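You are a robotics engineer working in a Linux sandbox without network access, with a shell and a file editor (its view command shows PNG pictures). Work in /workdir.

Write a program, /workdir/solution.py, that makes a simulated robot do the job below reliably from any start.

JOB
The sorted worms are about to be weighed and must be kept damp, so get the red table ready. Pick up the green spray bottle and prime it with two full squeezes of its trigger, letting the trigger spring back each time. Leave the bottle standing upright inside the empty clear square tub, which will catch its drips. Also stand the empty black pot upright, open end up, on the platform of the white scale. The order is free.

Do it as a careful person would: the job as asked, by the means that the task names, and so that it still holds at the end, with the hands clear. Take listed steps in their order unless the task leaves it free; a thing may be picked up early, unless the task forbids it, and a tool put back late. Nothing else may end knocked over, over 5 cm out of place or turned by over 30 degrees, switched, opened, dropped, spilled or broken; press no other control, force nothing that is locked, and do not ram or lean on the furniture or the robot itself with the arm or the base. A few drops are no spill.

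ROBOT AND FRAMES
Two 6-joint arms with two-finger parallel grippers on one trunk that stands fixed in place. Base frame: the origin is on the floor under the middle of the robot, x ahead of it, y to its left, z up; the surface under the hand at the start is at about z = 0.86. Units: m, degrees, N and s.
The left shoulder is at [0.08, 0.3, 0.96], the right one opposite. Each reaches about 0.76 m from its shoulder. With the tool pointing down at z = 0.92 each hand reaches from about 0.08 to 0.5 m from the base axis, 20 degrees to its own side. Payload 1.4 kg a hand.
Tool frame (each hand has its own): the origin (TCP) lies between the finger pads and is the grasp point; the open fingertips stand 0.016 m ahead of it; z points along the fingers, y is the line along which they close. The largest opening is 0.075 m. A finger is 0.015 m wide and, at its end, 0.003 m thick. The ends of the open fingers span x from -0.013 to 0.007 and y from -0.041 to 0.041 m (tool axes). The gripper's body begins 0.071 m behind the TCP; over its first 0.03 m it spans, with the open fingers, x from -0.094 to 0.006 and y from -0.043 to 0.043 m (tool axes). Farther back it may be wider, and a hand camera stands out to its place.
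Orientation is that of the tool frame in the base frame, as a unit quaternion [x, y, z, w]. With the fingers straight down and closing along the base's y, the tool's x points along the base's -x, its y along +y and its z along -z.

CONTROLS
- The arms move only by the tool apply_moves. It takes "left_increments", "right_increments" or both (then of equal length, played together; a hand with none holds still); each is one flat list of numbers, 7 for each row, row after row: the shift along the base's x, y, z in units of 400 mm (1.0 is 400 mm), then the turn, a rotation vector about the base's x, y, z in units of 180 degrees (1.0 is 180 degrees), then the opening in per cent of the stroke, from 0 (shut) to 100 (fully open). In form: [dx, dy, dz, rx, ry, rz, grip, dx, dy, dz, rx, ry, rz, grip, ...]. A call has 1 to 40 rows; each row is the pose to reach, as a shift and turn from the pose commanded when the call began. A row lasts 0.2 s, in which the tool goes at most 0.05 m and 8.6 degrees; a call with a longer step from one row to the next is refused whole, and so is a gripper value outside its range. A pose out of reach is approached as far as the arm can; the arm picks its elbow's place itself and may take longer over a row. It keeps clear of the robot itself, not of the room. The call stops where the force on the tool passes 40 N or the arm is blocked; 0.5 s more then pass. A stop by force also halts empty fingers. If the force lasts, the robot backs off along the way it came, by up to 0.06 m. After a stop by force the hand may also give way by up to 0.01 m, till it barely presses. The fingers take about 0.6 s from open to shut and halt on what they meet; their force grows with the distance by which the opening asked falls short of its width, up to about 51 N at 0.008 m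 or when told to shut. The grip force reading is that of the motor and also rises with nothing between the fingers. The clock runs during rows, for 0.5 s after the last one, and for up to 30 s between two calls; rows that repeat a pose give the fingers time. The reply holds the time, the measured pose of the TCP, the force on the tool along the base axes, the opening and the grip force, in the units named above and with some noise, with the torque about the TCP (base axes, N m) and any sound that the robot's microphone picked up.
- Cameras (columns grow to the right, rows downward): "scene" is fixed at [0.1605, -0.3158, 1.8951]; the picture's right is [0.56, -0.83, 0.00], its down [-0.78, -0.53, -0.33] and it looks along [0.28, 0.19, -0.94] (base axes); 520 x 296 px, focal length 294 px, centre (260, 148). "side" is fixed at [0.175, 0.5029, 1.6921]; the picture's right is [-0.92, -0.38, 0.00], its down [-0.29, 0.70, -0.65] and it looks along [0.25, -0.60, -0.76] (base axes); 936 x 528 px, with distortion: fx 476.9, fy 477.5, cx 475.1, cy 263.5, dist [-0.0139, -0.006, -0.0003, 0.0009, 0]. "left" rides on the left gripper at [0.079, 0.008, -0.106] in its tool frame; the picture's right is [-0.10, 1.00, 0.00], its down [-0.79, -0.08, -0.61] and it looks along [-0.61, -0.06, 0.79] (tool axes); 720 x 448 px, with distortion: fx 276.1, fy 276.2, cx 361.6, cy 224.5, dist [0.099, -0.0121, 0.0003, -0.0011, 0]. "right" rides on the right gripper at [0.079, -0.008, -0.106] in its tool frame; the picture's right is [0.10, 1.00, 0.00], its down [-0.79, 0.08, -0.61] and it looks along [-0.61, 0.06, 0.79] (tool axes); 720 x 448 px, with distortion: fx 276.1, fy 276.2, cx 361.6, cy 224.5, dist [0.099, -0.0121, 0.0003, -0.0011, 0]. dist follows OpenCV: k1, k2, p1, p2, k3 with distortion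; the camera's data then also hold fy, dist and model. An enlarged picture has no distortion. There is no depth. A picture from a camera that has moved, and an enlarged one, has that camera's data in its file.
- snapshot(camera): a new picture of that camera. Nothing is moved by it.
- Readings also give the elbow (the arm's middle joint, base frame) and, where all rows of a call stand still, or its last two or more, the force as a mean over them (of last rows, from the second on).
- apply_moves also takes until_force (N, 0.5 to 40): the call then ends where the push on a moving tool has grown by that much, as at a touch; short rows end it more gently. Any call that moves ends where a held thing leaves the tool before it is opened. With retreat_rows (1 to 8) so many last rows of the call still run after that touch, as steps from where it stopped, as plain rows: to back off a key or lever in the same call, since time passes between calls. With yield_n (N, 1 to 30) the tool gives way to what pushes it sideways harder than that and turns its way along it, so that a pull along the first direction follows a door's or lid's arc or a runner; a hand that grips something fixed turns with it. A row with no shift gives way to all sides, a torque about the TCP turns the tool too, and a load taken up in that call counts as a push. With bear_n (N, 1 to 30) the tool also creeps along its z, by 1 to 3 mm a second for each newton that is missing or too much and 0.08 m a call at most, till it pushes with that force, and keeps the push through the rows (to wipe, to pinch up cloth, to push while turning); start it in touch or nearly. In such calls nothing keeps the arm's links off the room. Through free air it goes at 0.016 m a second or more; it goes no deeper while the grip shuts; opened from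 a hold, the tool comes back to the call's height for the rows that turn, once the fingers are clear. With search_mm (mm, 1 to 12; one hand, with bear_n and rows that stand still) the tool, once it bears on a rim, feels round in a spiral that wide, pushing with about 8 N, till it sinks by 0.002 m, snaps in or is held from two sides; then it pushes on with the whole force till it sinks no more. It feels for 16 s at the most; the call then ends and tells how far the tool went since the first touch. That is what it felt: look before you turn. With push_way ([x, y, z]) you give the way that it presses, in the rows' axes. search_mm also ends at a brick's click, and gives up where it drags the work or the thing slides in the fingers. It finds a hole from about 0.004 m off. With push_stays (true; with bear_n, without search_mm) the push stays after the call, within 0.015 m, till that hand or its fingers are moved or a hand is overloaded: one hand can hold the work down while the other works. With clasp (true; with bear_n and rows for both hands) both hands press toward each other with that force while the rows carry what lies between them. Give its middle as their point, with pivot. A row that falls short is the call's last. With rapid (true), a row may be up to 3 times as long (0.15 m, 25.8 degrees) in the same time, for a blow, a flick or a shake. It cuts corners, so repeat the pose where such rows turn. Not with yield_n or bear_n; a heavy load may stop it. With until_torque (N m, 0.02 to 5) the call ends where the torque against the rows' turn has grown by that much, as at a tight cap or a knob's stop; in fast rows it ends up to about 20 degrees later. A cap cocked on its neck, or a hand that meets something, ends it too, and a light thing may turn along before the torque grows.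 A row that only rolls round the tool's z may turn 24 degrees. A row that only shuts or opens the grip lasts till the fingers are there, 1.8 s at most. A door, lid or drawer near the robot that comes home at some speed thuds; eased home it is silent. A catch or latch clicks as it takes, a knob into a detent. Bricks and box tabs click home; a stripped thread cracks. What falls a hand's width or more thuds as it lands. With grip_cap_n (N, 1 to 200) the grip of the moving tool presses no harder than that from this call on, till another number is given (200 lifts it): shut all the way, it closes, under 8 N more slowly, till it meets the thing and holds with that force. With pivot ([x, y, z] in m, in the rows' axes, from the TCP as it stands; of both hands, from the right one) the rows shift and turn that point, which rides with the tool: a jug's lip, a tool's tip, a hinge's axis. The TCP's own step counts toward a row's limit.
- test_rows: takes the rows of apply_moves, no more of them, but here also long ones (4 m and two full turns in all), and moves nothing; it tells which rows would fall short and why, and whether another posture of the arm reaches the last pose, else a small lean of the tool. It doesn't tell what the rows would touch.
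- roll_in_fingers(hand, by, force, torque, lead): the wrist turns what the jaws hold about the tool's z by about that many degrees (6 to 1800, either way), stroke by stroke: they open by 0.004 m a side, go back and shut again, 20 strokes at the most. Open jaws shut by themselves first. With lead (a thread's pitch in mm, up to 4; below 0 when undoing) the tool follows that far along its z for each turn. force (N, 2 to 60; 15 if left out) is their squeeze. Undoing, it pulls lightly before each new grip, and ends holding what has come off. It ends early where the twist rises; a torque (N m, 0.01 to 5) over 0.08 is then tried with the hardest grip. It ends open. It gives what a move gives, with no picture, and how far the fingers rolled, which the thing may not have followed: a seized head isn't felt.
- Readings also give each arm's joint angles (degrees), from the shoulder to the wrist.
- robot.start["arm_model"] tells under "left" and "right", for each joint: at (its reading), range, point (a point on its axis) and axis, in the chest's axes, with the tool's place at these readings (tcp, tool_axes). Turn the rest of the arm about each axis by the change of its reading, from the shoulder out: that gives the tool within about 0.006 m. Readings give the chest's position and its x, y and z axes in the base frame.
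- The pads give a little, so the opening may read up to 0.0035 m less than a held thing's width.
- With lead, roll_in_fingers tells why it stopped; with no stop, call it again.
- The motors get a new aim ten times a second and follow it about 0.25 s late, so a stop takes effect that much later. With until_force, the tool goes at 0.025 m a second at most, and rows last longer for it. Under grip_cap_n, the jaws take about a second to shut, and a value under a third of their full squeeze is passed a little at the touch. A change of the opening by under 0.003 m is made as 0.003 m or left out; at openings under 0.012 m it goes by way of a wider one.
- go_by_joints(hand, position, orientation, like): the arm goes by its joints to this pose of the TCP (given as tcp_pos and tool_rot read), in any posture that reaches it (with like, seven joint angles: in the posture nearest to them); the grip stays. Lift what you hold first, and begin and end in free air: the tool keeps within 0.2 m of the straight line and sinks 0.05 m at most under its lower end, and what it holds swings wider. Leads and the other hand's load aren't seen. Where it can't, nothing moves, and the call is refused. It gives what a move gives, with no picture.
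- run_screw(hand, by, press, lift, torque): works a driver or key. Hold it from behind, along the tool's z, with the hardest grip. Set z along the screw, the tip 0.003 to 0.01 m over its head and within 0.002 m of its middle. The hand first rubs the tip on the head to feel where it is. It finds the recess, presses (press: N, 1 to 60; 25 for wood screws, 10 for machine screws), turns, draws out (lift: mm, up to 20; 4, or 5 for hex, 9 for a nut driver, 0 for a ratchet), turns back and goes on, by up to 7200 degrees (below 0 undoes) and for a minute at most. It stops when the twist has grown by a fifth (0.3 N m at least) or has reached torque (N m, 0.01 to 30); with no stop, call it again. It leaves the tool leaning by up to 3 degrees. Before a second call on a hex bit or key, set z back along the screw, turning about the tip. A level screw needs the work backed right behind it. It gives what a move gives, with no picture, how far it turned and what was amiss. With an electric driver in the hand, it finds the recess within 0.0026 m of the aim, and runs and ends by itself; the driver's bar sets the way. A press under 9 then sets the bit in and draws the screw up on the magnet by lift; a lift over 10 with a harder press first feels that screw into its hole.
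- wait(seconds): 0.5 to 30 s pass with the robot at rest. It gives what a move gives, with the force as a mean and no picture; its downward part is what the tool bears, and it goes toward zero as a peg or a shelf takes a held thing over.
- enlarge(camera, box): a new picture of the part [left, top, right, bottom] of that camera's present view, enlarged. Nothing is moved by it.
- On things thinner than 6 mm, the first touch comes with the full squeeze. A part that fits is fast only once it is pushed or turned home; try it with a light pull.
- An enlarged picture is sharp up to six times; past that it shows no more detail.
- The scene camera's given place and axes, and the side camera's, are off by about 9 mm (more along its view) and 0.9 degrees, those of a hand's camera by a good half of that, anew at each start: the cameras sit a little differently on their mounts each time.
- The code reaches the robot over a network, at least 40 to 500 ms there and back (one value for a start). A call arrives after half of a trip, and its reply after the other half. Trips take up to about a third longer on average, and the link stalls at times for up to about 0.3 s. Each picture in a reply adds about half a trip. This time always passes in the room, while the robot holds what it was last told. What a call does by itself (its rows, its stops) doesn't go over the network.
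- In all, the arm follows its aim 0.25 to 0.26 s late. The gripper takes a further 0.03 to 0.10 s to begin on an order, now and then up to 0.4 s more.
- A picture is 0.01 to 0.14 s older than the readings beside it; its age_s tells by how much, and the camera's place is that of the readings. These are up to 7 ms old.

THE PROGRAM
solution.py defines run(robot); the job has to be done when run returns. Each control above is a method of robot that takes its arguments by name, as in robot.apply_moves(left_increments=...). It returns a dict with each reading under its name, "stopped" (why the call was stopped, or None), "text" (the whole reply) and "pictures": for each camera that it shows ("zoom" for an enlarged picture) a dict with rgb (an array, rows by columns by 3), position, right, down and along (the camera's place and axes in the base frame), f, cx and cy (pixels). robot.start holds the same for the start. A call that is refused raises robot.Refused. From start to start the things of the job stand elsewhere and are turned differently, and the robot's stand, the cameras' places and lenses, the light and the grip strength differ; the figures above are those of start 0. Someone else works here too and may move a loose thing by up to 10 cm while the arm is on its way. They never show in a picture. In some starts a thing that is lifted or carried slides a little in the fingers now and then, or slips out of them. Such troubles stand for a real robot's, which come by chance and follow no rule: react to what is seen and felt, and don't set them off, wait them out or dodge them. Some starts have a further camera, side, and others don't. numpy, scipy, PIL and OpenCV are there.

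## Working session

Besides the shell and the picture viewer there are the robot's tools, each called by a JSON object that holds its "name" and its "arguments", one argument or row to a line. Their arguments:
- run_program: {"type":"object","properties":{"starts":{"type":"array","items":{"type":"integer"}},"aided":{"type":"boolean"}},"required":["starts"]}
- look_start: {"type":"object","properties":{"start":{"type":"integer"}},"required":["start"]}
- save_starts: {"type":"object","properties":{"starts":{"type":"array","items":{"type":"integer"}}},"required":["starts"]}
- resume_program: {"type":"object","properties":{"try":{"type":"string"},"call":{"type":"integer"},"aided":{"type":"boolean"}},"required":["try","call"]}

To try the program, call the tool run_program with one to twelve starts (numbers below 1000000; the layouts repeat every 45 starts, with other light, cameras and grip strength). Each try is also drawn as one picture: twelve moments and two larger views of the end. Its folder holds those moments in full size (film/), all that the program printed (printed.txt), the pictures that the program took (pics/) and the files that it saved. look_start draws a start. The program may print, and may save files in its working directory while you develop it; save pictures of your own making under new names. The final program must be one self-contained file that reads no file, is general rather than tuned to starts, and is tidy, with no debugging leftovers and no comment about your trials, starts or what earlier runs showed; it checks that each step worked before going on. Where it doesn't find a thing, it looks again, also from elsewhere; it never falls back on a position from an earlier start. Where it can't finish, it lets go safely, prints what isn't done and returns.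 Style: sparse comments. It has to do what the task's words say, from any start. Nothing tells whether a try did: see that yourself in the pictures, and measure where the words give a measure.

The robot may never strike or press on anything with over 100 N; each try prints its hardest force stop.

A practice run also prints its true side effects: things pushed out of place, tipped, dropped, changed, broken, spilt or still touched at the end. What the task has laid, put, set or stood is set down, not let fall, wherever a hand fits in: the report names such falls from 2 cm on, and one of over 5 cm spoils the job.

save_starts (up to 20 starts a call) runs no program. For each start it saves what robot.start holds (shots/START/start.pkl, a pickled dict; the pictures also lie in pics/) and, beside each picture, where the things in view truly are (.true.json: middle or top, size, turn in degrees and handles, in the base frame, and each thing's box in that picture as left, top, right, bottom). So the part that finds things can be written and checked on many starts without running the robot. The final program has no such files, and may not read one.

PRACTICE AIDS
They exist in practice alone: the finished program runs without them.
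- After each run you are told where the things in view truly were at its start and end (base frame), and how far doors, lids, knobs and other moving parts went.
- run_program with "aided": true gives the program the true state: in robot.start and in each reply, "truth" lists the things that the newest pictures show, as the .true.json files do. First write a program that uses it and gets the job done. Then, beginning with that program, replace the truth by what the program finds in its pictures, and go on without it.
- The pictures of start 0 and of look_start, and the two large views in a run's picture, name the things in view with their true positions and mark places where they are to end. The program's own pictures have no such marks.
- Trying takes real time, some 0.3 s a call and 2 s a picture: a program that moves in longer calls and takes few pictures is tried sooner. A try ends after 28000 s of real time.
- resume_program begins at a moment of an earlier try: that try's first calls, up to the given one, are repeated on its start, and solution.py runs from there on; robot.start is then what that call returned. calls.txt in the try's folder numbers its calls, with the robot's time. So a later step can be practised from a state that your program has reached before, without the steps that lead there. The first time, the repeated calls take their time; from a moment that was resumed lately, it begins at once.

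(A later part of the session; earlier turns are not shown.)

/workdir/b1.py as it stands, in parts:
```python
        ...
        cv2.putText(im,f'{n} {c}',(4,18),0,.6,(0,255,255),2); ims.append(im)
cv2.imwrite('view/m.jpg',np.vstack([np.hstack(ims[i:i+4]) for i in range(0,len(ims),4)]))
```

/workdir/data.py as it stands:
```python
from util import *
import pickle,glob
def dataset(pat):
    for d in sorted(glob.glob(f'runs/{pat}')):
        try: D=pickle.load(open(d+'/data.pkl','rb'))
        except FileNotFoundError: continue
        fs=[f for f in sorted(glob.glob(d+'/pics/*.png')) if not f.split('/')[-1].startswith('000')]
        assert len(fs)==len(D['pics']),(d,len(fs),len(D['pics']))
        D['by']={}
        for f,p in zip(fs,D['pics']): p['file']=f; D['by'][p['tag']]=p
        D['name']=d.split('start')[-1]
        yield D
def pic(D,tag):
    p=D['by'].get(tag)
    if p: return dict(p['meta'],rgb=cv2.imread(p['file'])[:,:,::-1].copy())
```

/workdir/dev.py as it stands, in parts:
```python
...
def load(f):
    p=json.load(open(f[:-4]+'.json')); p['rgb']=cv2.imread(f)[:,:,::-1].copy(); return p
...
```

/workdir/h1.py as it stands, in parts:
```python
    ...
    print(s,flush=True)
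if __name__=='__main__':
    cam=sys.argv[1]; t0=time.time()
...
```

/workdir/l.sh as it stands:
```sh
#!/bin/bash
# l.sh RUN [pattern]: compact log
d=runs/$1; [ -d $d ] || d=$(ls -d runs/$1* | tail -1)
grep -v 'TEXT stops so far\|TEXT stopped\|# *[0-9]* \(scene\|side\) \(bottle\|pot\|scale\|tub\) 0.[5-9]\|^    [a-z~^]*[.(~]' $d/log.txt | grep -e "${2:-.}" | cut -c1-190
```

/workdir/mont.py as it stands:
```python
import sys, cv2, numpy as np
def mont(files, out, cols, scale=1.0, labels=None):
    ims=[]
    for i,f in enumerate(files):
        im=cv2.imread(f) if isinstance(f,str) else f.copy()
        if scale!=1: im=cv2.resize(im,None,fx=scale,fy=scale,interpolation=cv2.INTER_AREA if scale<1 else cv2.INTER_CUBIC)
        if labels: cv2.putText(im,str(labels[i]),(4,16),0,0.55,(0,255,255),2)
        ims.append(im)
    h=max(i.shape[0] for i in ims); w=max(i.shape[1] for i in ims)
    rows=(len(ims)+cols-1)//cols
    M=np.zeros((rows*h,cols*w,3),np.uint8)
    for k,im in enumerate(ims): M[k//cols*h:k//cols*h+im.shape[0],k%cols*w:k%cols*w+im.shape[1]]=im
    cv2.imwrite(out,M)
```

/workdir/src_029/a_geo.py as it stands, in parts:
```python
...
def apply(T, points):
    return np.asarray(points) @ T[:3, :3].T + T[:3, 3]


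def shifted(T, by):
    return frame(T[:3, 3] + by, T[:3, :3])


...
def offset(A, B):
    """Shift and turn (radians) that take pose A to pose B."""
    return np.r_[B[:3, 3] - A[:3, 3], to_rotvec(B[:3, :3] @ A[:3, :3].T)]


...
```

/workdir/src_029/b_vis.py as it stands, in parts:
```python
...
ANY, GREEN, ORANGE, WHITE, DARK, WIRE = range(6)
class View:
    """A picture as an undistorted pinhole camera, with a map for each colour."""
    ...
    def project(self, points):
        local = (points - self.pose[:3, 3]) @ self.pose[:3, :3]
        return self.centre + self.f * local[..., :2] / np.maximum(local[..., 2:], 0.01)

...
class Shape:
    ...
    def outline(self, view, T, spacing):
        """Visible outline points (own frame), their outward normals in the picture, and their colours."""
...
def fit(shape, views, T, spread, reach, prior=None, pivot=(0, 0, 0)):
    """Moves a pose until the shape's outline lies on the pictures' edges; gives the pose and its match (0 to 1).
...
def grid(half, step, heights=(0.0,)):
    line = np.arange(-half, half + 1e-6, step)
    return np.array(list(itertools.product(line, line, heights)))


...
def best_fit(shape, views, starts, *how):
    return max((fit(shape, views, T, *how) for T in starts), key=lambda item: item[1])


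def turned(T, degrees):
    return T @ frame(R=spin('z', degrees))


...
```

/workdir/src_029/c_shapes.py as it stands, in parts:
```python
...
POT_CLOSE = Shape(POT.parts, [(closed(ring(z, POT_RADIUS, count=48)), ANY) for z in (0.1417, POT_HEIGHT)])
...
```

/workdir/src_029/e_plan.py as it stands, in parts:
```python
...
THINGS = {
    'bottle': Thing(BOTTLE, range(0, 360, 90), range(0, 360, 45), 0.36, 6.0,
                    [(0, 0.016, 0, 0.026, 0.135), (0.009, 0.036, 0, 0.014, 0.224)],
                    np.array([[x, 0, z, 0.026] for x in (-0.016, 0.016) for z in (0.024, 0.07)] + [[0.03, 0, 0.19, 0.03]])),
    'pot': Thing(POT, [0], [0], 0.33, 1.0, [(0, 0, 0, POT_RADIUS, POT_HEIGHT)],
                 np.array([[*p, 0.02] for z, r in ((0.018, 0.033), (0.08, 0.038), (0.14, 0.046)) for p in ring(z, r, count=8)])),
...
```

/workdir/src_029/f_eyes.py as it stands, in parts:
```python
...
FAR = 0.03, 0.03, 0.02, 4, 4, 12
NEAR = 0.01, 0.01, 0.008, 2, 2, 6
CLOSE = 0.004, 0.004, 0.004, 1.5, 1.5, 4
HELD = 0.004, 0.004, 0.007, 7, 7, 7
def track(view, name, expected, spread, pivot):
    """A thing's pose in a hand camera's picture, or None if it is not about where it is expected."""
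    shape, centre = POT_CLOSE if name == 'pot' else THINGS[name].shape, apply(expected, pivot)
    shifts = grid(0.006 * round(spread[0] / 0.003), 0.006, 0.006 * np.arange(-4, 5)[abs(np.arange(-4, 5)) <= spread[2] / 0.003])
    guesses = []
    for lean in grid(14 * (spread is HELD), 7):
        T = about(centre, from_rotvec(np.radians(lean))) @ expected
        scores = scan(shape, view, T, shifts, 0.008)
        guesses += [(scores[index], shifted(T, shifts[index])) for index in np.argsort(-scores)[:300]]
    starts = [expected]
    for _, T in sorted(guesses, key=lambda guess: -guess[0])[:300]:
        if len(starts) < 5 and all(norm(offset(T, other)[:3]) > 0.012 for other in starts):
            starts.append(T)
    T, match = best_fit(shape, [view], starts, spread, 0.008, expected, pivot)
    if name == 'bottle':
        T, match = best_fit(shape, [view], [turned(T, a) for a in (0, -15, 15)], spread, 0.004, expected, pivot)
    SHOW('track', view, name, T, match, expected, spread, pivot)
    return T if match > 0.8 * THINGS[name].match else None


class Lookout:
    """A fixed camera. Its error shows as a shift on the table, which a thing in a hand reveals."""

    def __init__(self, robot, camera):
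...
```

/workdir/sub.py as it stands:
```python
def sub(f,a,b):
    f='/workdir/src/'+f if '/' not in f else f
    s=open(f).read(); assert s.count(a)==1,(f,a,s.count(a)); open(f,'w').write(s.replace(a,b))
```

```bash
cd /workdir && for s in 1 2 4 7 12 25 34; do echo "== $s"; ./l.sh 029_start$s | sed -n '/take pot/,$p;/track pot/p' | uniq | grep 'track pot\|take pot\|grasp error\|shut\|load\|truth black\|Setback' | head -24; done | cut -c1-130
```

```text
== 1
   #64 track pot 0.44 (0.446,0.348,0.833 y0 t2) d[-32.3  12.6 -27.2]
254s take pot left z0.144 a0 p22
   #65 track pot 0.61 (0.474,0.346,0.835 y-7 t5) d[27.9 -2.4  2.7]
   #66 track pot 0.66 (0.472,0.346,0.837 y-6 t7) d[-2.  -0.4  1.9]
   #67 track pot 0.52 (0.479,0.343,0.839 y-7 t5) d[ 6.3 -3.   2.2]
266s grasp error [ 0.  -4.2  2.9] [ 0.2 -1.7 -1. ]
   #68 track pot 0.54 (0.478,0.342,0.839 y-7 t5) d[-0.2 -0.2 -0.7]
270s grasp error [ 0.2  0.7 -1.7] [-0.2  0.6 -0.2]
273s shut 0.0104
    truth black [0.48, 0.34, 0.938] -44.0 1 [0.859, 1.016]
   #69 track pot 0.44 (0.474,0.344,0.840 y-7 t7) d[-4.6  2.2  0.8]
273s load 0.0104 [ 0.4 -1.8 -1.2] [ 1.6  2.  -0.4]
    truth black [0.488, 0.331, 0.949] -48.0 8 [0.862, 1.036]
   #70 track pot 0.52 (0.488,0.323,0.851 y-9 t7) d[ 15.  -21.3  -8.9]
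276s load 0.0088 [0.6 1.7 0. ] [-8.9 -5.2 -0.8]
    truth black [0.712, 0.113, 1.014] -84.0 5 [0.931, 1.098]
   #75 track pot 0.53 (0.701,0.116,0.886 y-45 t7) d[-4.8 -8.7 -4.6]
286s load 0.0085 [-0.5  0.7 -0.6] [-3.6  2.  -0.5]
== 2
   #63 track pot 0.73 (0.446,0.346,0.871 y-4 t7) d[ 8.6 25.8 11.9]
233s take pot left z0.148 a0 p45
   #64 track pot 0.66 (0.445,0.350,0.873 y-3 t7) d[-1.6  3.4  1.6]
   #65 track pot 0.67 (0.443,0.347,0.872 y-2 t7) d[-1.6 -3.  -0.6]
242s grasp error [ 0.3 -3.3 -1.5] [-0.4  0.3  0.8]
   #66 track pot 0.67 (0.443,0.344,0.872 y-2 t7) d[ 0.  -2.2 -0. ]
246s grasp error [ 0.1 -1.5 -0.5] [-0.1 -0.1 -0.2]
248s shut 0.0064
    truth black [0.446, 0.329, 0.937] -100.0 0 [0.86, 1.014]
   #67 track pot 0.67 (0.450,0.345,0.873 y-6 t6) d[ 5.6 -0.9 -0.9]
248s load 0.0064 [ 1.4  0.5 -0.1] [-0.6  0.5 -3.9]
    truth black [0.448, 0.309, 0.947] -100.0 16 [0.852, 1.043]
   #68 track pot 0.63 (0.450,0.306,0.882 y-6 t9) d[ -1.4 -38.5 -15.9]
251s load 0.0054 [-0.6  2.  -0.2] [-15.4   0.5  -0.4]
    truth black [0.581, 0.079, 0.996] -138.0 3 [0.916, 1.075]
   #73 track pot 0.67 (0.596,0.085,0.936 y-45 t5) d[-0.5 -0.8 -0.7]
260s load 0.0054 [-0.8  0.4 -0. ] [-0.4  0.4 -0.8]
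== 4
   #59 track pot 0.62 (0.460,0.269,0.871 y-5 t3) d[-0.6 -7.2 11.7]
227s take pot left z0.144 a0 p22
   #60 track pot 0.69 (0.463,0.270,0.869 y-6 t3) d[ 2.5  1.6 -2. ]
   #61 track pot 0.60 (0.463,0.274,0.870 y-7 t1) d[0.3 3.7 1.5]
236s grasp error [ 3.5  0.3 -0.1] [ 1.7  1.4 -1.3]
   #62 track pot 0.65 (0.462,0.274,0.869 y-7 t1) d[-1.6  0.1 -1.1]
239s grasp error [-0.4 -0.3 -1.4] [ 0.2  1.  -0.1]
241s shut 0.0092
    truth black [0.468, 0.276, 0.938] -90.0 2 [0.859, 1.016]
   #63 track pot 0.61 (0.474,0.271,0.871 y-11 t2) d[10.4 -3.4 -0.4]
241s load 0.0092 [ 2.  -1.  -0.3] [-0.5 -1.7 -4.3]
    truth black [0.48, 0.258, 0.947] -96.0 15 [0.85, 1.044]
   #64 track pot 0.66 (0.494,0.233,0.885 y-12 t17) d[ 18.3 -37.1  -8.7]
244s load 0.0074 [ 1.6  2.6 -1.8] [-14.4  -5.6  -2.2]
    truth black [0.697, 0.122, 0.997] -125.0 4 [0.915, 1.079]
   #69 track pot 0.64 (0.698,0.108,0.933 y-45 t4) d[-3.6 -8.2 -2.4]
254s load 0.0072 [0.4 0.2 0.7] [-2.9  1.7 -0.6]
== 7
   #101 track pot 0.66 (0.435,0.250,0.865 y-9 t1) d[-1.6  0.9  4.7]
346s take pot left z0.148 a0 p45
   #102 track pot 0.61 (0.433,0.250,0.864 y-9 t1) d[-1.5 -0.2 -0.1]
   #103 track pot 0.63 (0.433,0.248,0.864 y-10 t1) d[-0.  -1.9 -0.8]
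358s grasp error [-1.1 -0.7 -0.8] [-0.3 -0.3 -0.7]
361s shut 0.0072
    truth black [0.447, 0.244, 0.937] 65.0 1 [0.86, 1.014]
   #104 track pot 0.46 (0.444,0.249,0.865 y-2 t1) d[8.  0.7 0.7]
361s load 0.0072 [3.  1.8 0.7] [0.2 1.1 7.7]
    truth black [0.448, 0.255, 0.944] 64.0 9 [0.855, 1.034]
   #105 track pot 0.65 (0.453,0.269,0.874 y1 t10) d[  6.7  20.2 -16.5]
364s load 0.0049 [ 1.8 -4.7 -8.9] [ 8.7 -0.9  2.7]
    truth black [0.623, 0.218, 0.996] 94.0 1 [0.918, 1.075]
   #110 track pot 0.58 (0.629,0.219,0.928 y31 t2) d[ 1.3  0.3 -0.1]
373s load 0.0046 [-0.1 -0.3 -0.1] [ 0.  -0.1  1.1]
== 12
   #80 track pot 0.51 (0.436,0.178,0.882 y3 t4) d[-12.8 -23.6  22.7]
238s take pot left z0.144 a0 p22
   #81 track pot 0.48 (0.425,0.179,0.882 y6 t5) d[-11.    0.8  -0.2]
   #82 track pot 0.15 (0.429,0.183,0.883 y2 t5) d[3.5 4.  0.8]
Setback: the left camera does not see the pot where it was
   #91 track pot 0.50 (0.454,0.177,0.881 y2 t4) d[  5.3 -25.1  21.1]
264s take pot left z0.144 a0 p22
   #92 track pot 0.48 (0.444,0.179,0.880 y6 t5) d[-9.8  2.2 -1. ]
   #93 track pot 0.34 (0.444,0.185,0.881 y8 t2) d[-0.6  6.6  1.8]
273s grasp error [-0.2  1.   0.4] [ 2.2 -0.8  2.2]
275s shut 0.0067
    truth black [0.459, 0.198, 0.937] -20.0 1 [0.86, 1.015]
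   #94 track pot 0.68 (0.452,0.186,0.872 y9 t4) d[ 8.  -0.2 -9.4]
275s load 0.0067 [-0.3 -0.1 -9.2] [ 0.1 -3.5  1. ]
    truth black [0.459, 0.196, 0.953] -20.0 2 [0.874, 1.032]
   #95 track pot 0.68 (0.450,0.182,0.888 y9 t3) d[-1.2 -1.8 -1. ]
277s load 0.0067 [-0.6  0.  -0.4] [-0.6  0.4 -0.3]
    truth black [0.657, 0.018, 0.994] -57.0 16 [0.895, 1.092]
   #100 track pot 0.68 (0.659,-0.012,0.945 y-39 t16) d[ -1.2 -44.7  -5.7]
284s load 0.0056 [3.7 1.5 2.8] [-13.5   3.6 -10.7]
== 25
   #41 track pot 0.67 (0.517,0.300,0.878 y-4 t3) d[ -2.1 -19.5  18.9]
149s take pot left z0.144 a0 p22
   #42 track pot 0.66 (0.517,0.301,0.876 y-3 t3) d[-0.1  0.4 -2.4]
   #43 track pot 0.52 (0.515,0.304,0.875 y-5 t1) d[-2.1  3.9 -0.5]
156s grasp error [ 0.8  2.9 -1.3] [ 0.7  1.8 -0.9]
158s shut 0.0093
    truth black [0.518, 0.303, 0.938] 87.0 1 [0.86, 1.016]
   #44 track pot 0.55 (0.525,0.300,0.876 y-4 t5) d[ 7.7 -4.3 -1. ]
158s load 0.0093 [-0.  -3.3 -1.4] [-0.4 -3.1  0.1]
    truth black [0.519, 0.302, 0.954] 85.0 3 [0.873, 1.034]
   #45 track pot 0.53 (0.527,0.296,0.894 y-6 t6) d[ 4.5 -5.6 -1.3]
160s load 0.009 [0.2 0.6 0.4] [-2.2 -1.2 -1.3]
    truth black [0.665, 0.049, 1.002] 61.0 2 [0.924, 1.081]
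   #53 track pot 0.53 (0.667,0.039,0.944 y-29 t3) d[ 0.1 -0.  -0.1]
171s load 0.009 [1.  0.2 0. ] [-0.   0.2  0.5]
== 34
   #62 track pot 0.65 (0.446,0.244,0.867 y-9 t4) d[  4.2 -16.8   7.3]
221s take pot left z0.146 a0 p16
   #63 track pot 0.69 (0.444,0.246,0.868 y-11 t6) d[-1.7  2.6  0.4]
   #64 track pot 0.35 (0.437,0.249,0.861 y-14 t6) d[-7.2  2.9 -6.6]
230s grasp error [-3.1  1.6 -6.8] [-0.4  0.6 -3.1]
   #65 track pot 0.36 (0.438,0.252,0.861 y-15 t5) d[0.7 2.9 0.5]
232s grasp error [-0.5  3.8  1.2] [ 0.3 -0.8 -1.6]
    truth black [0.436, 0.264, 0.936] 100.0 0 [0.86, 1.013]
   #66 track pot 0.39 (0.437,0.252,0.861 y-16 t5) d[-1.2  0.  -0.3]
234s grasp error [-2.   0.  -0.7] [ 0.1 -0.4 -1.6]
236s shut 0.014
    truth black [0.434, 0.269, 0.939] 91.0 3 [0.858, 1.02]
   #67 track pot 0.43 (0.428,0.259,0.869 y-21 t6) d[-9.3  7.8  5.5]
236s load 0.014 [-1.5  5.2  5.2] [-0.   1.8 -4.6]
    truth black [0.434, 0.279, 0.948] 92.0 7 [0.861, 1.034]
   #68 track pot 0.42 (0.430,0.277,0.879 y-22 t3) d[ 3.4 19.6 -8.9]
239s load 0.0133 [-0.   0.1 -0.4] [ 8.  -1.7 -0.8]
    truth black [0.748, 0.101, 0.993] 99.0 4 [0.912, 1.074]
   #73 track pot 0.42 (0.751,0.092,0.927 y-18 t5) d[ 1.9  0.6 -0.9]
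249s load 0.0133 [ 0.9 -1.1  0. ] [ 0.5 -2.1 -3.1]
```

```bash
cd /workdir && cat > pv.py <<'EOF'
from dev import *
def rec(run,n):
    d=sorted(glob.glob(f'/workdir/runs/{run}'))[-1]
    r=pickle.load(open(f'{d}/v{n:03d}.pkl','rb')); p=dict(r['picture']); p['rgb']=cv2.imdecode(p['rgb'],1)
    v=View(p,r['pose'])
    if r['tag']=='track': v.maps[WHITE][:]=0.7
    r['view']=v; return r
def over(r,T=None,label=''):
    v=r['view']; shape=POT_CLOSE if r['name']=='pot' else THINGS[r['name']].shape
    im=(255*np.clip(v.rgb[:,:,::-1]/255,0,1)**.55).astype(np.uint8).copy()
    for TT,c in((r['T'],(255,255,0)),(T,(255,0,255))):
        if TT is None: continue
        X,n,_=shape.outline(v,TT,6)
        for u in v.project(apply(TT,X)):
            if abs(u).max()<5000: cv2.circle(im,tuple(np.round(u).astype(int).tolist()),1,c,-1)
    if r['tag']=='track': im=im[::-1,::-1].copy()
    cv2.putText(im,label,(4,18),0,.6,(0,255,255),2); return cv2.resize(im,(720,448))
def sheet(ims,cols=2,f='view/m.jpg',k=1):
    while len(ims)%cols: ims.append(ims[0]*0)
    im=np.vstack([np.hstack(ims[i:i+cols]) for i in range(0,len(ims),cols)])
    cv2.imwrite(f,cv2.resize(im,None,fx=k,fy=k,interpolation=cv2.INTER_AREA))
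if __name__=='__main__':
    ims=[]
    for a in sys.argv[1:]:
        run,ns=a.split(':')
        for n in ns.split(','):
            r=rec(run,int(n)); ims.append(over(r,label=f"{run} {n} {r['match']:.2f}"))
    sheet(ims)
EOF
python3 pv.py 029_start12:91,92,93 029_start34:63,64 029_start1:64
```

```text
(no output)
```

View /workdir/view/m.jpg

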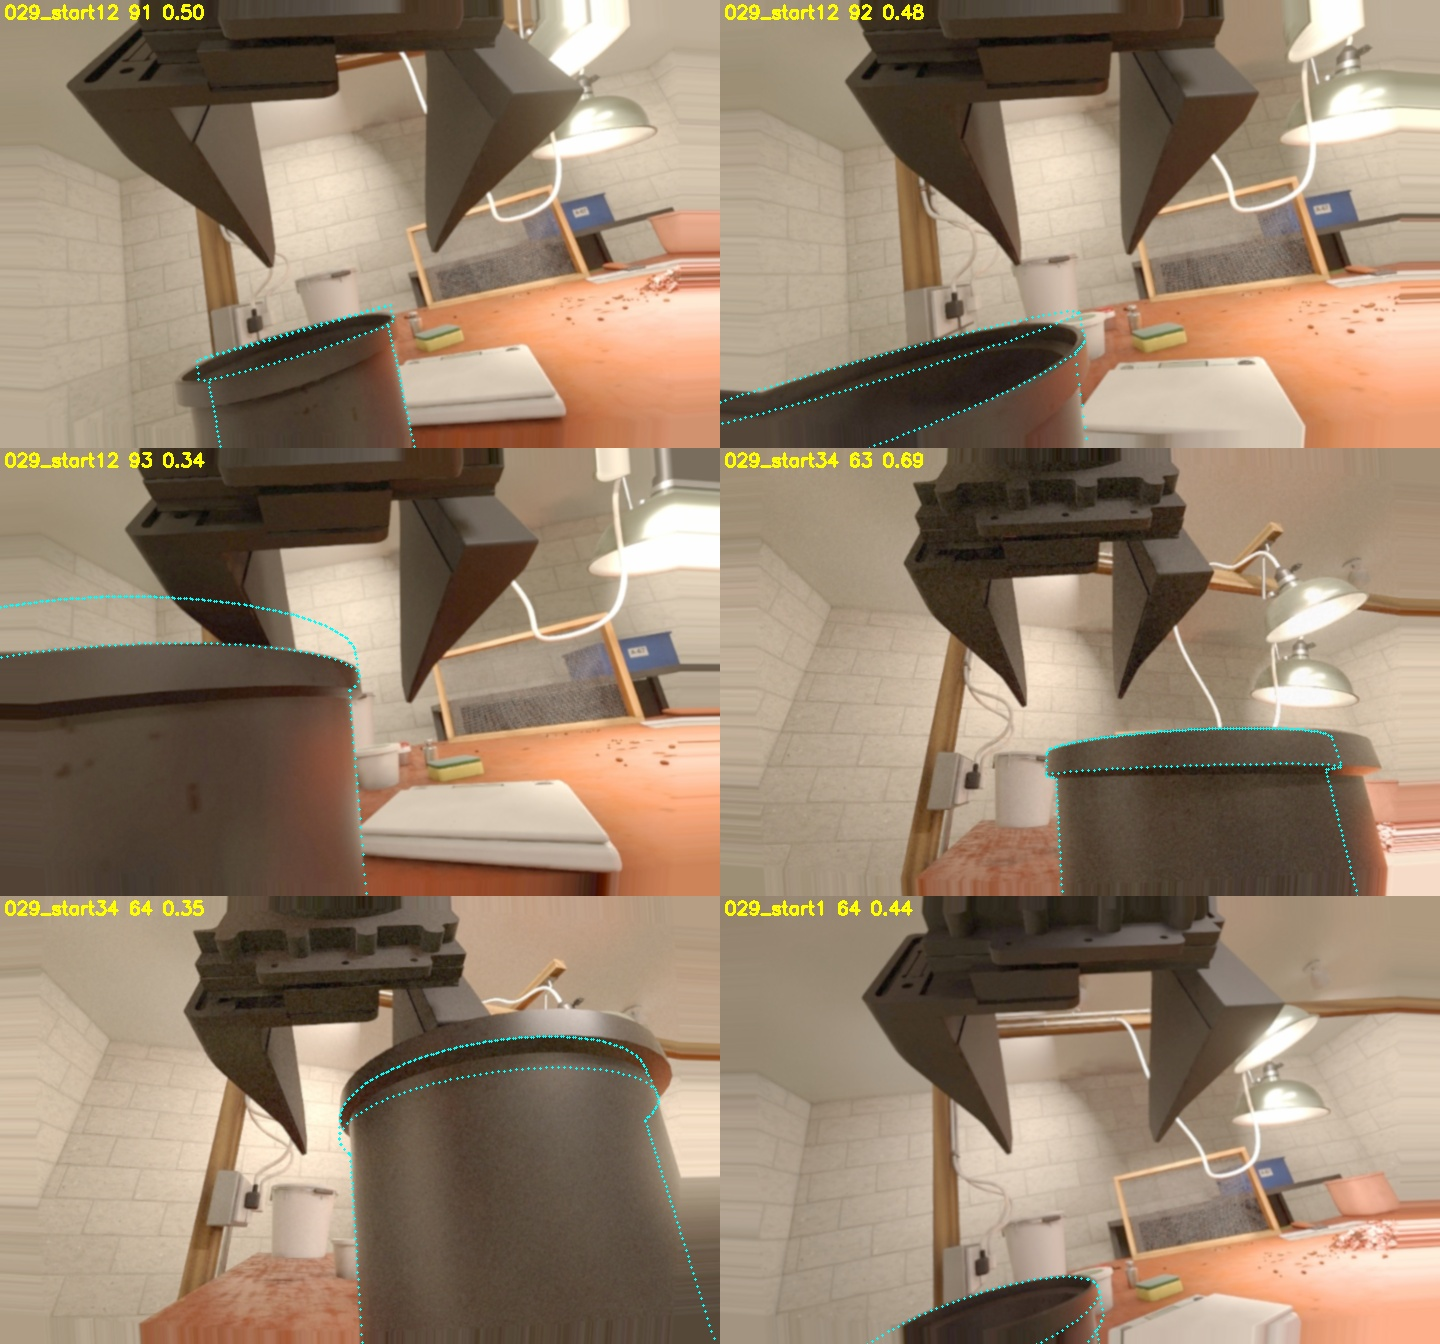

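```bash
cd /workdir && python3 - <<'EOF'
import json,glob
s=set()
for f in glob.glob('shots/*/pics/000_scene.true.json'):
    for t in json.load(open(f))['things']:
        if t['name'] in('black pot','water mister','clear weighing tub','scale'): s.add((t['name'],tuple(t.get('size',()))))
print(sorted(s))
EOF
cat > pt1.py <<'EOF'
from pv import *
ims=[]
for run,n in (('029_start12',91),('029_start12',92),('029_start12',93),('029_start34',63),('029_start34',64),('029_start1',64)):
    r=rec(run,n); v=r['view']; t0=time.time()
    E=r['expected']
    res=[fit(POT_CLOSE,[v],shifted(E,s),r['spread'],0.008,E,r['pivot']) for s in grid(0.024,0.012,(-.02,-.01,0,.01,.02))]
    res.sort(key=lambda a:-a[1])
    print(run,n,r['spread'],round(r['match'],2),[(round(m,2),(offset(E,T)[:3]*1000).round().tolist()) for T,m in res[:40:8]],round(time.time()-t0))
    ims.append(over(r,res[0][0],f'{run} {n} {res[0][1]:.2f}'))
sheet(ims)
EOF
OMP_NUM_THREADS=1 OPENBLAS_NUM_THREADS=1 python3 pt1.py
```

```text
[('black pot', (0.132, 0.129, 0.153)), ('clear weighing tub', (0.184, 0.184, 0.078)), ('scale', (0.21, 0.193, 0.03)), ('water mister', (0.099, 0.052, 0.225))]
029_start12 91 (0.03, 0.03, 0.02, 4, 4, 12) 0.5 [(np.float64(0.67), [-2.0, -21.0, 17.0]), (np.float64(0.66), [-2.0, -20.0, 17.0]), (np.float64(0.52), [-5.0, -17.0, 17.0]), (np.float64(0.48), [-3.0, -17.0, 21.0]), (np.float64(0.39), [-15.0, -18.0, 15.0])] 2
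029_start12 92 (0.01, 0.01, 0.008, 2, 2, 6) 0.48 [(np.float64(0.69), [-5.0, 9.0, -6.0]), (np.float64(0.66), [-5.0, 9.0, -6.0]), (np.float64(0.54), [-11.0, 2.0, -4.0]), (np.float64(0.48), [-11.0, 3.0, -1.0]), (np.float64(0.47), [-11.0, 3.0, -1.0])] 2
029_start12 93 (0.004, 0.004, 0.004, 1.5, 1.5, 4) 0.34 [(np.float64(0.7), [6.0, 9.0, -6.0]), (np.float64(0.69), [6.0, 8.0, -6.0]), (np.float64(0.69), [5.0, 8.0, -6.0]), (np.float64(0.68), [6.0, 8.0, -6.0]), (np.float64(0.36), [-1.0, 6.0, 2.0])] 3
029_start34 63 (0.01, 0.01, 0.008, 2, 2, 6) 0.69 [(np.float64(0.7), [-5.0, 3.0, -0.0]), (np.float64(0.68), [-1.0, 2.0, 1.0]), (np.float64(0.66), [-11.0, 5.0, -2.0]), (np.float64(0.65), [1.0, 2.0, 1.0]), (np.float64(0.43), [-4.0, 2.0, -10.0])] 2
029_start34 64 (0.004, 0.004, 0.004, 1.5, 1.5, 4) 0.35 [(np.float64(0.51), [-13.0, 7.0, -1.0]), (np.float64(0.44), [-11.0, 6.0, 1.0]), (np.float64(0.43), [-9.0, 4.0, 3.0]), (np.float64(0.39), [-3.0, 2.0, -5.0]), (np.float64(0.34), [-3.0, -3.0, -2.0])] 3
029_start1 64 (0.03, 0.03, 0.02, 4, 4, 12) 0.44 [(np.float64(0.68), [-11.0, 12.0, -30.0]), (np.float64(0.45), [-44.0, 1.0, -23.0]), (np.float64(0.31), [10.0, -11.0, 7.0]), (np.float64(0.3), [8.0, -37.0, -22.0]), (np.float64(0.29), [-27.0, -14.0, 15.0])] 2
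```

View /workdir/view/m.jpg

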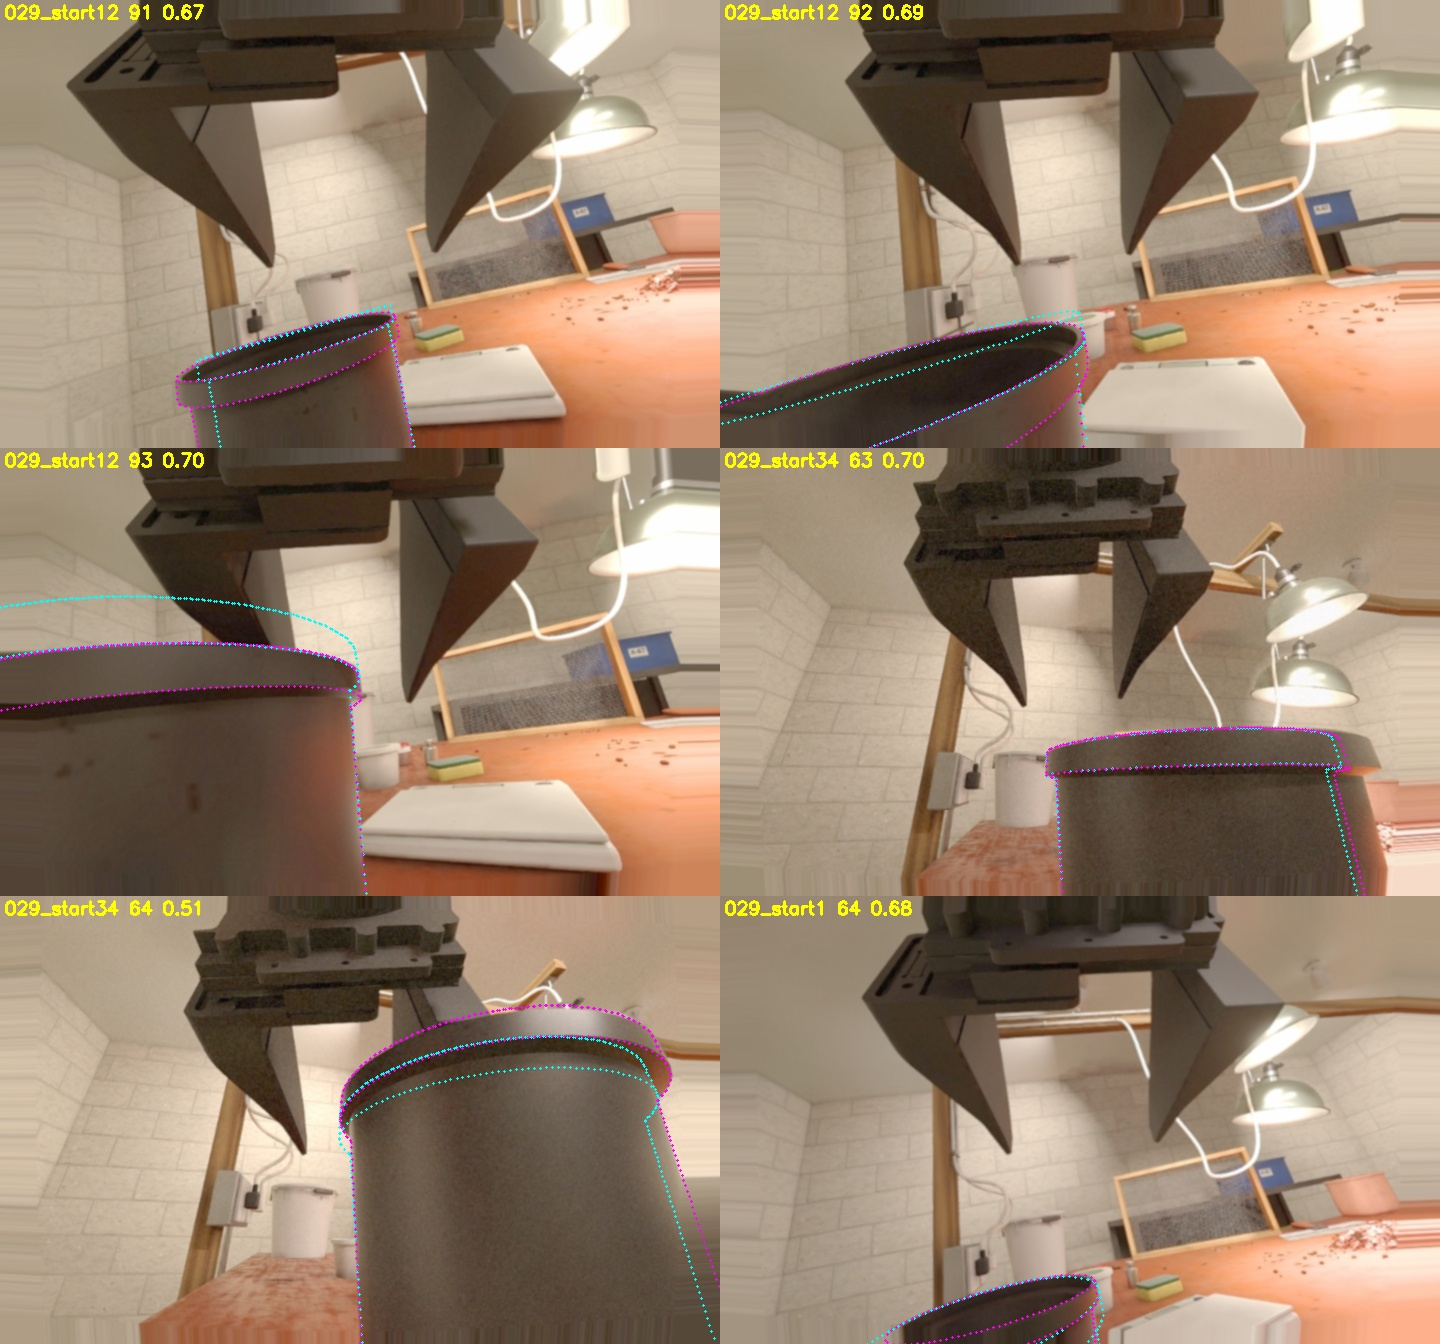

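```bash
cd /workdir && python3 - <<'EOF'
from sub import sub
sub('f_eyes.py','''    T, match = best_fit(shape, [view], starts, spread, 0.008, expected, pivot)
    if name == 'bottle':
        T, match = best_fit(shape, [view], [turned(T, a) for a in (0, -15, 15)], spread, 0.004, expected, pivot)
''','''    T, match = best_fit(shape, [view], starts, spread, 0.008, expected, pivot)
    for _ in range(3):
        if name == 'bottle':
            around = [turned(T, a) for a in (0, -15, 15)]
        else:
            around = [shifted(T, shift) for shift in grid(0.014, 0.014, (-0.008, 0, 0.008))]
        before, (T, match) = match, max((T, match), best_fit(shape, [view], around, spread, 0.005, expected, pivot), key=lambda item: item[1])
        if match < before + 0.02:
            break
''')
EOF
cat > pt2.py <<'EOF'
from pv import *
name=sys.argv[1]; ims=[]
SP={s:s for s in (FAR,NEAR,CLOSE,HELD)}; NM={FAR:'FAR',NEAR:'NEAR',CLOSE:'CLOSE',HELD:'HELD'}
got={}
def SHOW2(tag,view,name,T,match,*a): got.update(T=T,match=match)
import dev; dev.SHOW=SHOW2
for d in sorted(glob.glob('runs/'+sys.argv[2])):
    for f in sorted(glob.glob(d+'/v*_track.jpg')):
        n=int(os.path.basename(f)[1:4]); r=pickle.load(open(f'{d}/v{n:03d}.pkl','rb'))
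        if r['name']!=name: continue
        r=rec(os.path.basename(d),n); t0=time.time()
        if len(sys.argv)>3: exec(sys.argv[3])
        track(r['view'],name,r['expected'],SP[r['spread']],r['pivot']); dd=(apply(got['T'],r['pivot'])-apply(r['T'],r['pivot']))*1000
        if norm(dd)>2.5 or got['match']<.5:
            print(os.path.basename(d),n,NM[r['spread']],f"{r['match']:.2f}>{got['match']:.2f}",dd.round(),f'{time.time()-t0:.1f}s')
            ims.append(over(r,got['T'],f"{os.path.basename(d)} {n} {got['match']:.2f}"))
sheet(ims[:20],4,k=.55)
EOF
export OMP_NUM_THREADS=1 OPENBLAS_NUM_THREADS=1; python3 pt2.py pot '029*'
```

```text
029_start1 64 FAR 0.44>0.68 [21. -1. -3.] 0.8s
029_start1 66 NEAR 0.66>0.71 [3. 4. 1.] 1.0s
029_start1 69 HELD 0.44>0.50 [-4.  2.  1.] 1.2s
029_start1 70 HELD 0.52>0.58 [-2.  2. -1.] 1.0s
029_start12 80 FAR 0.51>0.67 [-2. -1. -6.] 0.8s
029_start12 81 NEAR 0.48>0.73 [ 8. -1. -8.] 0.9s
029_start12 82 CLOSE 0.15>0.67 [  6.   0. -10.] 0.9s
029_start12 91 FAR 0.50>0.67 [-18.   1.  -5.] 0.8s
029_start12 92 NEAR 0.48>0.68 [-3.  0. -7.] 0.9s
029_start12 93 CLOSE 0.34>0.69 [ 1.  0. -9.] 0.9s
029_start12 94 HELD 0.68>0.74 [ 3. -0.  3.] 1.1s
029_start12 95 HELD 0.68>0.74 [ 4. -1.  3.] 1.1s
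029_start25 41 FAR 0.67>0.67 [ 3. -0.  0.] 0.5s
029_start34 62 FAR 0.65>0.67 [-6.  1.  0.] 0.6s
029_start34 63 NEAR 0.69>0.70 [-3.  0. -0.] 0.7s
029_start34 64 CLOSE 0.35>0.51 [-2.  0.  7.] 1.4s
029_start34 65 CLOSE 0.36>0.50 [-2.  1.  6.] 1.3s
029_start34 66 CLOSE 0.39>0.52 [-3.  1.  6.] 1.2s
029_start34 67 HELD 0.43>0.47 [-2. -1. -0.] 1.4s
029_start34 68 HELD 0.42>0.48 [-0. -2. -1.] 1.4s
029_start34 73 HELD 0.42>0.46 [-2.  0. -2.] 0.8s
029_start4 59 FAR 0.62>0.61 [ 3. -0.  0.] 0.5s
029_start4 64 HELD 0.66>0.66 [ 0.  6. -0.] 0.7s
```

View /workdir/view/m.jpg

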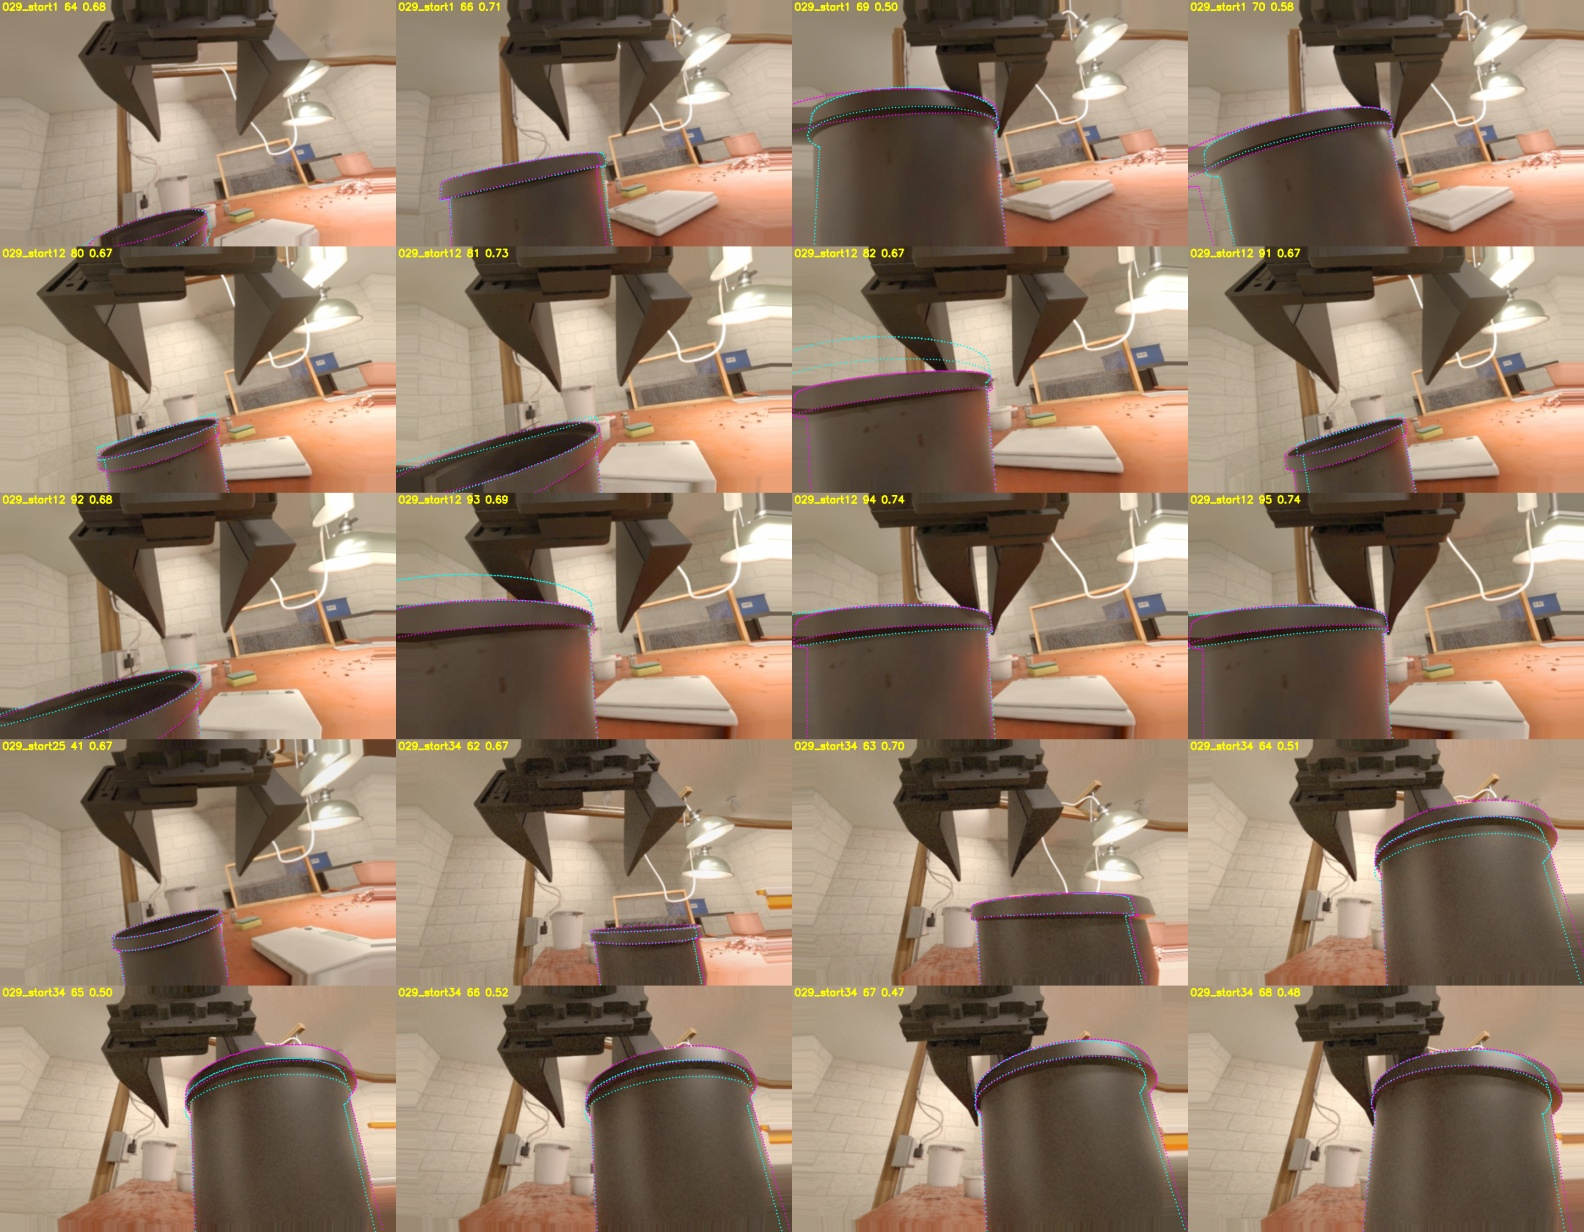

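```bash
cd /workdir && export OMP_NUM_THREADS=1 OPENBLAS_NUM_THREADS=1; (python3 pt2.py bottle '029_start[1247]' > /tmp/b.txt; cp view/m.jpg view/b.jpg) ; cat /tmp/b.txt; python3 pt2.py pot '029*' "v=r['view']; v.maps[DARK]=ramp(v.rgb.max(2),170,70)"
```

```text
029_start1 11 CLOSE 0.44>0.42 [0. 0. 0.] 0.2s
029_start1 12 CLOSE 0.45>0.43 [ 0. -0.  0.] 0.2s
029_start1 13 HELD 0.43>0.41 [0. 0. 0.] 0.3s
029_start1 20 HELD 0.36>0.34 [-0. -0. -0.] 0.4s
029_start1 29 FAR 0.61>0.60 [-3. -1.  1.] 0.2s
029_start1 31 CLOSE 0.51>0.49 [ 0. -0.  0.] 0.1s
029_start1 32 HELD 0.50>0.49 [ 0.  0. -0.] 0.4s
029_start1 43 CLOSE 0.49>0.48 [ 0.  0. -0.] 0.1s
029_start1 44 CLOSE 0.48>0.46 [-0. -0. -0.] 0.1s
029_start1 45 CLOSE 0.49>0.47 [-0. -0.  0.] 0.1s
029_start1 46 CLOSE 0.50>0.49 [ 0. -0.  0.] 0.1s
029_start2 11 CLOSE 0.48>0.45 [-0. -0. -0.] 0.2s
029_start2 12 CLOSE 0.45>0.42 [-0.  0. -0.] 0.1s
029_start2 13 CLOSE 0.44>0.43 [-0. -0. -0.] 0.1s
029_start2 14 CLOSE 0.45>0.43 [-0. -0. -0.] 0.1s
029_start2 15 HELD 0.43>0.41 [-0. -0. -0.] 0.4s
029_start2 22 HELD 0.41>0.39 [-0. -0. -0.] 0.4s
029_start2 33 CLOSE 0.51>0.50 [-0. -1. -0.] 0.1s
029_start2 34 CLOSE 0.50>0.49 [0. 0. 0.] 0.1s
029_start2 35 HELD 0.49>0.50 [0. 1. 0.] 0.3s
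029_start2 46 CLOSE 0.46>0.43 [-0.  0. -0.] 0.1s
029_start2 47 CLOSE 0.45>0.44 [ 0. -0.  0.] 0.1s
029_start4 11 CLOSE 0.38>0.37 [-0. -0. -0.] 0.2s
029_start4 12 HELD 0.40>0.38 [-0.  0. -0.] 0.4s
029_start4 19 HELD 0.42>0.41 [0. 0. 0.] 0.4s
029_start4 30 CLOSE 0.51>0.49 [-0. -0. -0.] 0.1s
029_start4 31 HELD 0.49>0.50 [0. 0. 0.] 0.3s
029_start4 42 CLOSE 0.41>0.40 [ 0. -0.  0.] 0.2s
029_start4 43 CLOSE 0.42>0.41 [-0. -0. -0.] 0.2s
029_start4 49 HELD 0.47>0.47 [ 0. -0. -0.] 0.4s
029_start7 9 FAR 0.40>0.39 [ 0. -0.  0.] 0.2s
029_start7 31 HELD 0.49>0.48 [0. 0. 0.] 0.4s
029_start7 47 FAR 0.66>0.65 [-1. -3.  0.] 0.2s
029_start7 49 CLOSE 0.50>0.50 [-0.  0.  0.] 0.1s
029_start7 58 HELD 0.49>0.50 [0. 0. 1.] 0.4s
029_start7 68 NEAR 0.57>0.55 [-2. -4. -1.] 0.2s
029_start7 70 HELD 0.49>0.48 [0. 0. 1.] 0.4s
029_start7 77 HELD 0.50>0.49 [ 1.  1. -2.] 0.4s
029_start7 78 HELD 0.48>0.48 [ 0.  0. -0.] 0.4s
029_start7 81 CLOSE 0.45>0.44 [-0. -0. -0.] 0.2s
029_start7 82 CLOSE 0.45>0.45 [ 0. -0. -0.] 0.2s
029_start7 83 HELD 0.51>0.49 [ 0.  1. -3.] 0.4s
029_start1 64 FAR 0.44>0.35 [ 44. -43.  39.] 0.5s
029_start1 75 HELD 0.53>0.54 [ 1. -3.  2.] 0.7s
029_start12 80 FAR 0.51>0.68 [-3. -1. -6.] 0.9s
029_start12 81 NEAR 0.48>0.68 [ 8. -1. -9.] 1.0s
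029_start12 82 CLOSE 0.15>0.68 [  6.   0. -10.] 1.0s
029_start12 91 FAR 0.50>0.67 [-19.   1.  -5.] 0.9s
029_start12 92 NEAR 0.48>0.62 [-2.  0. -7.] 1.0s
029_start12 93 CLOSE 0.34>0.72 [ 2.  0. -8.] 1.2s
029_start12 94 HELD 0.68>0.74 [ 3. -0.  3.] 1.2s
029_start12 95 HELD 0.68>0.73 [ 4. -1.  3.] 1.2s
029_start34 62 FAR 0.65>0.66 [-9.  2.  1.] 0.6s
029_start34 63 NEAR 0.69>0.69 [-3.  0. -0.] 0.7s
029_start34 64 CLOSE 0.35>0.58 [-1.  0.  7.] 1.3s
029_start34 65 CLOSE 0.36>0.59 [-3.  1.  5.] 1.3s
029_start34 66 CLOSE 0.39>0.58 [-3.  1.  6.] 1.1s
029_start34 73 HELD 0.42>0.51 [-3.  1. -2.] 0.8s
029_start4 63 HELD 0.61>0.63 [ -5.  -2. -10.] 0.8s
```

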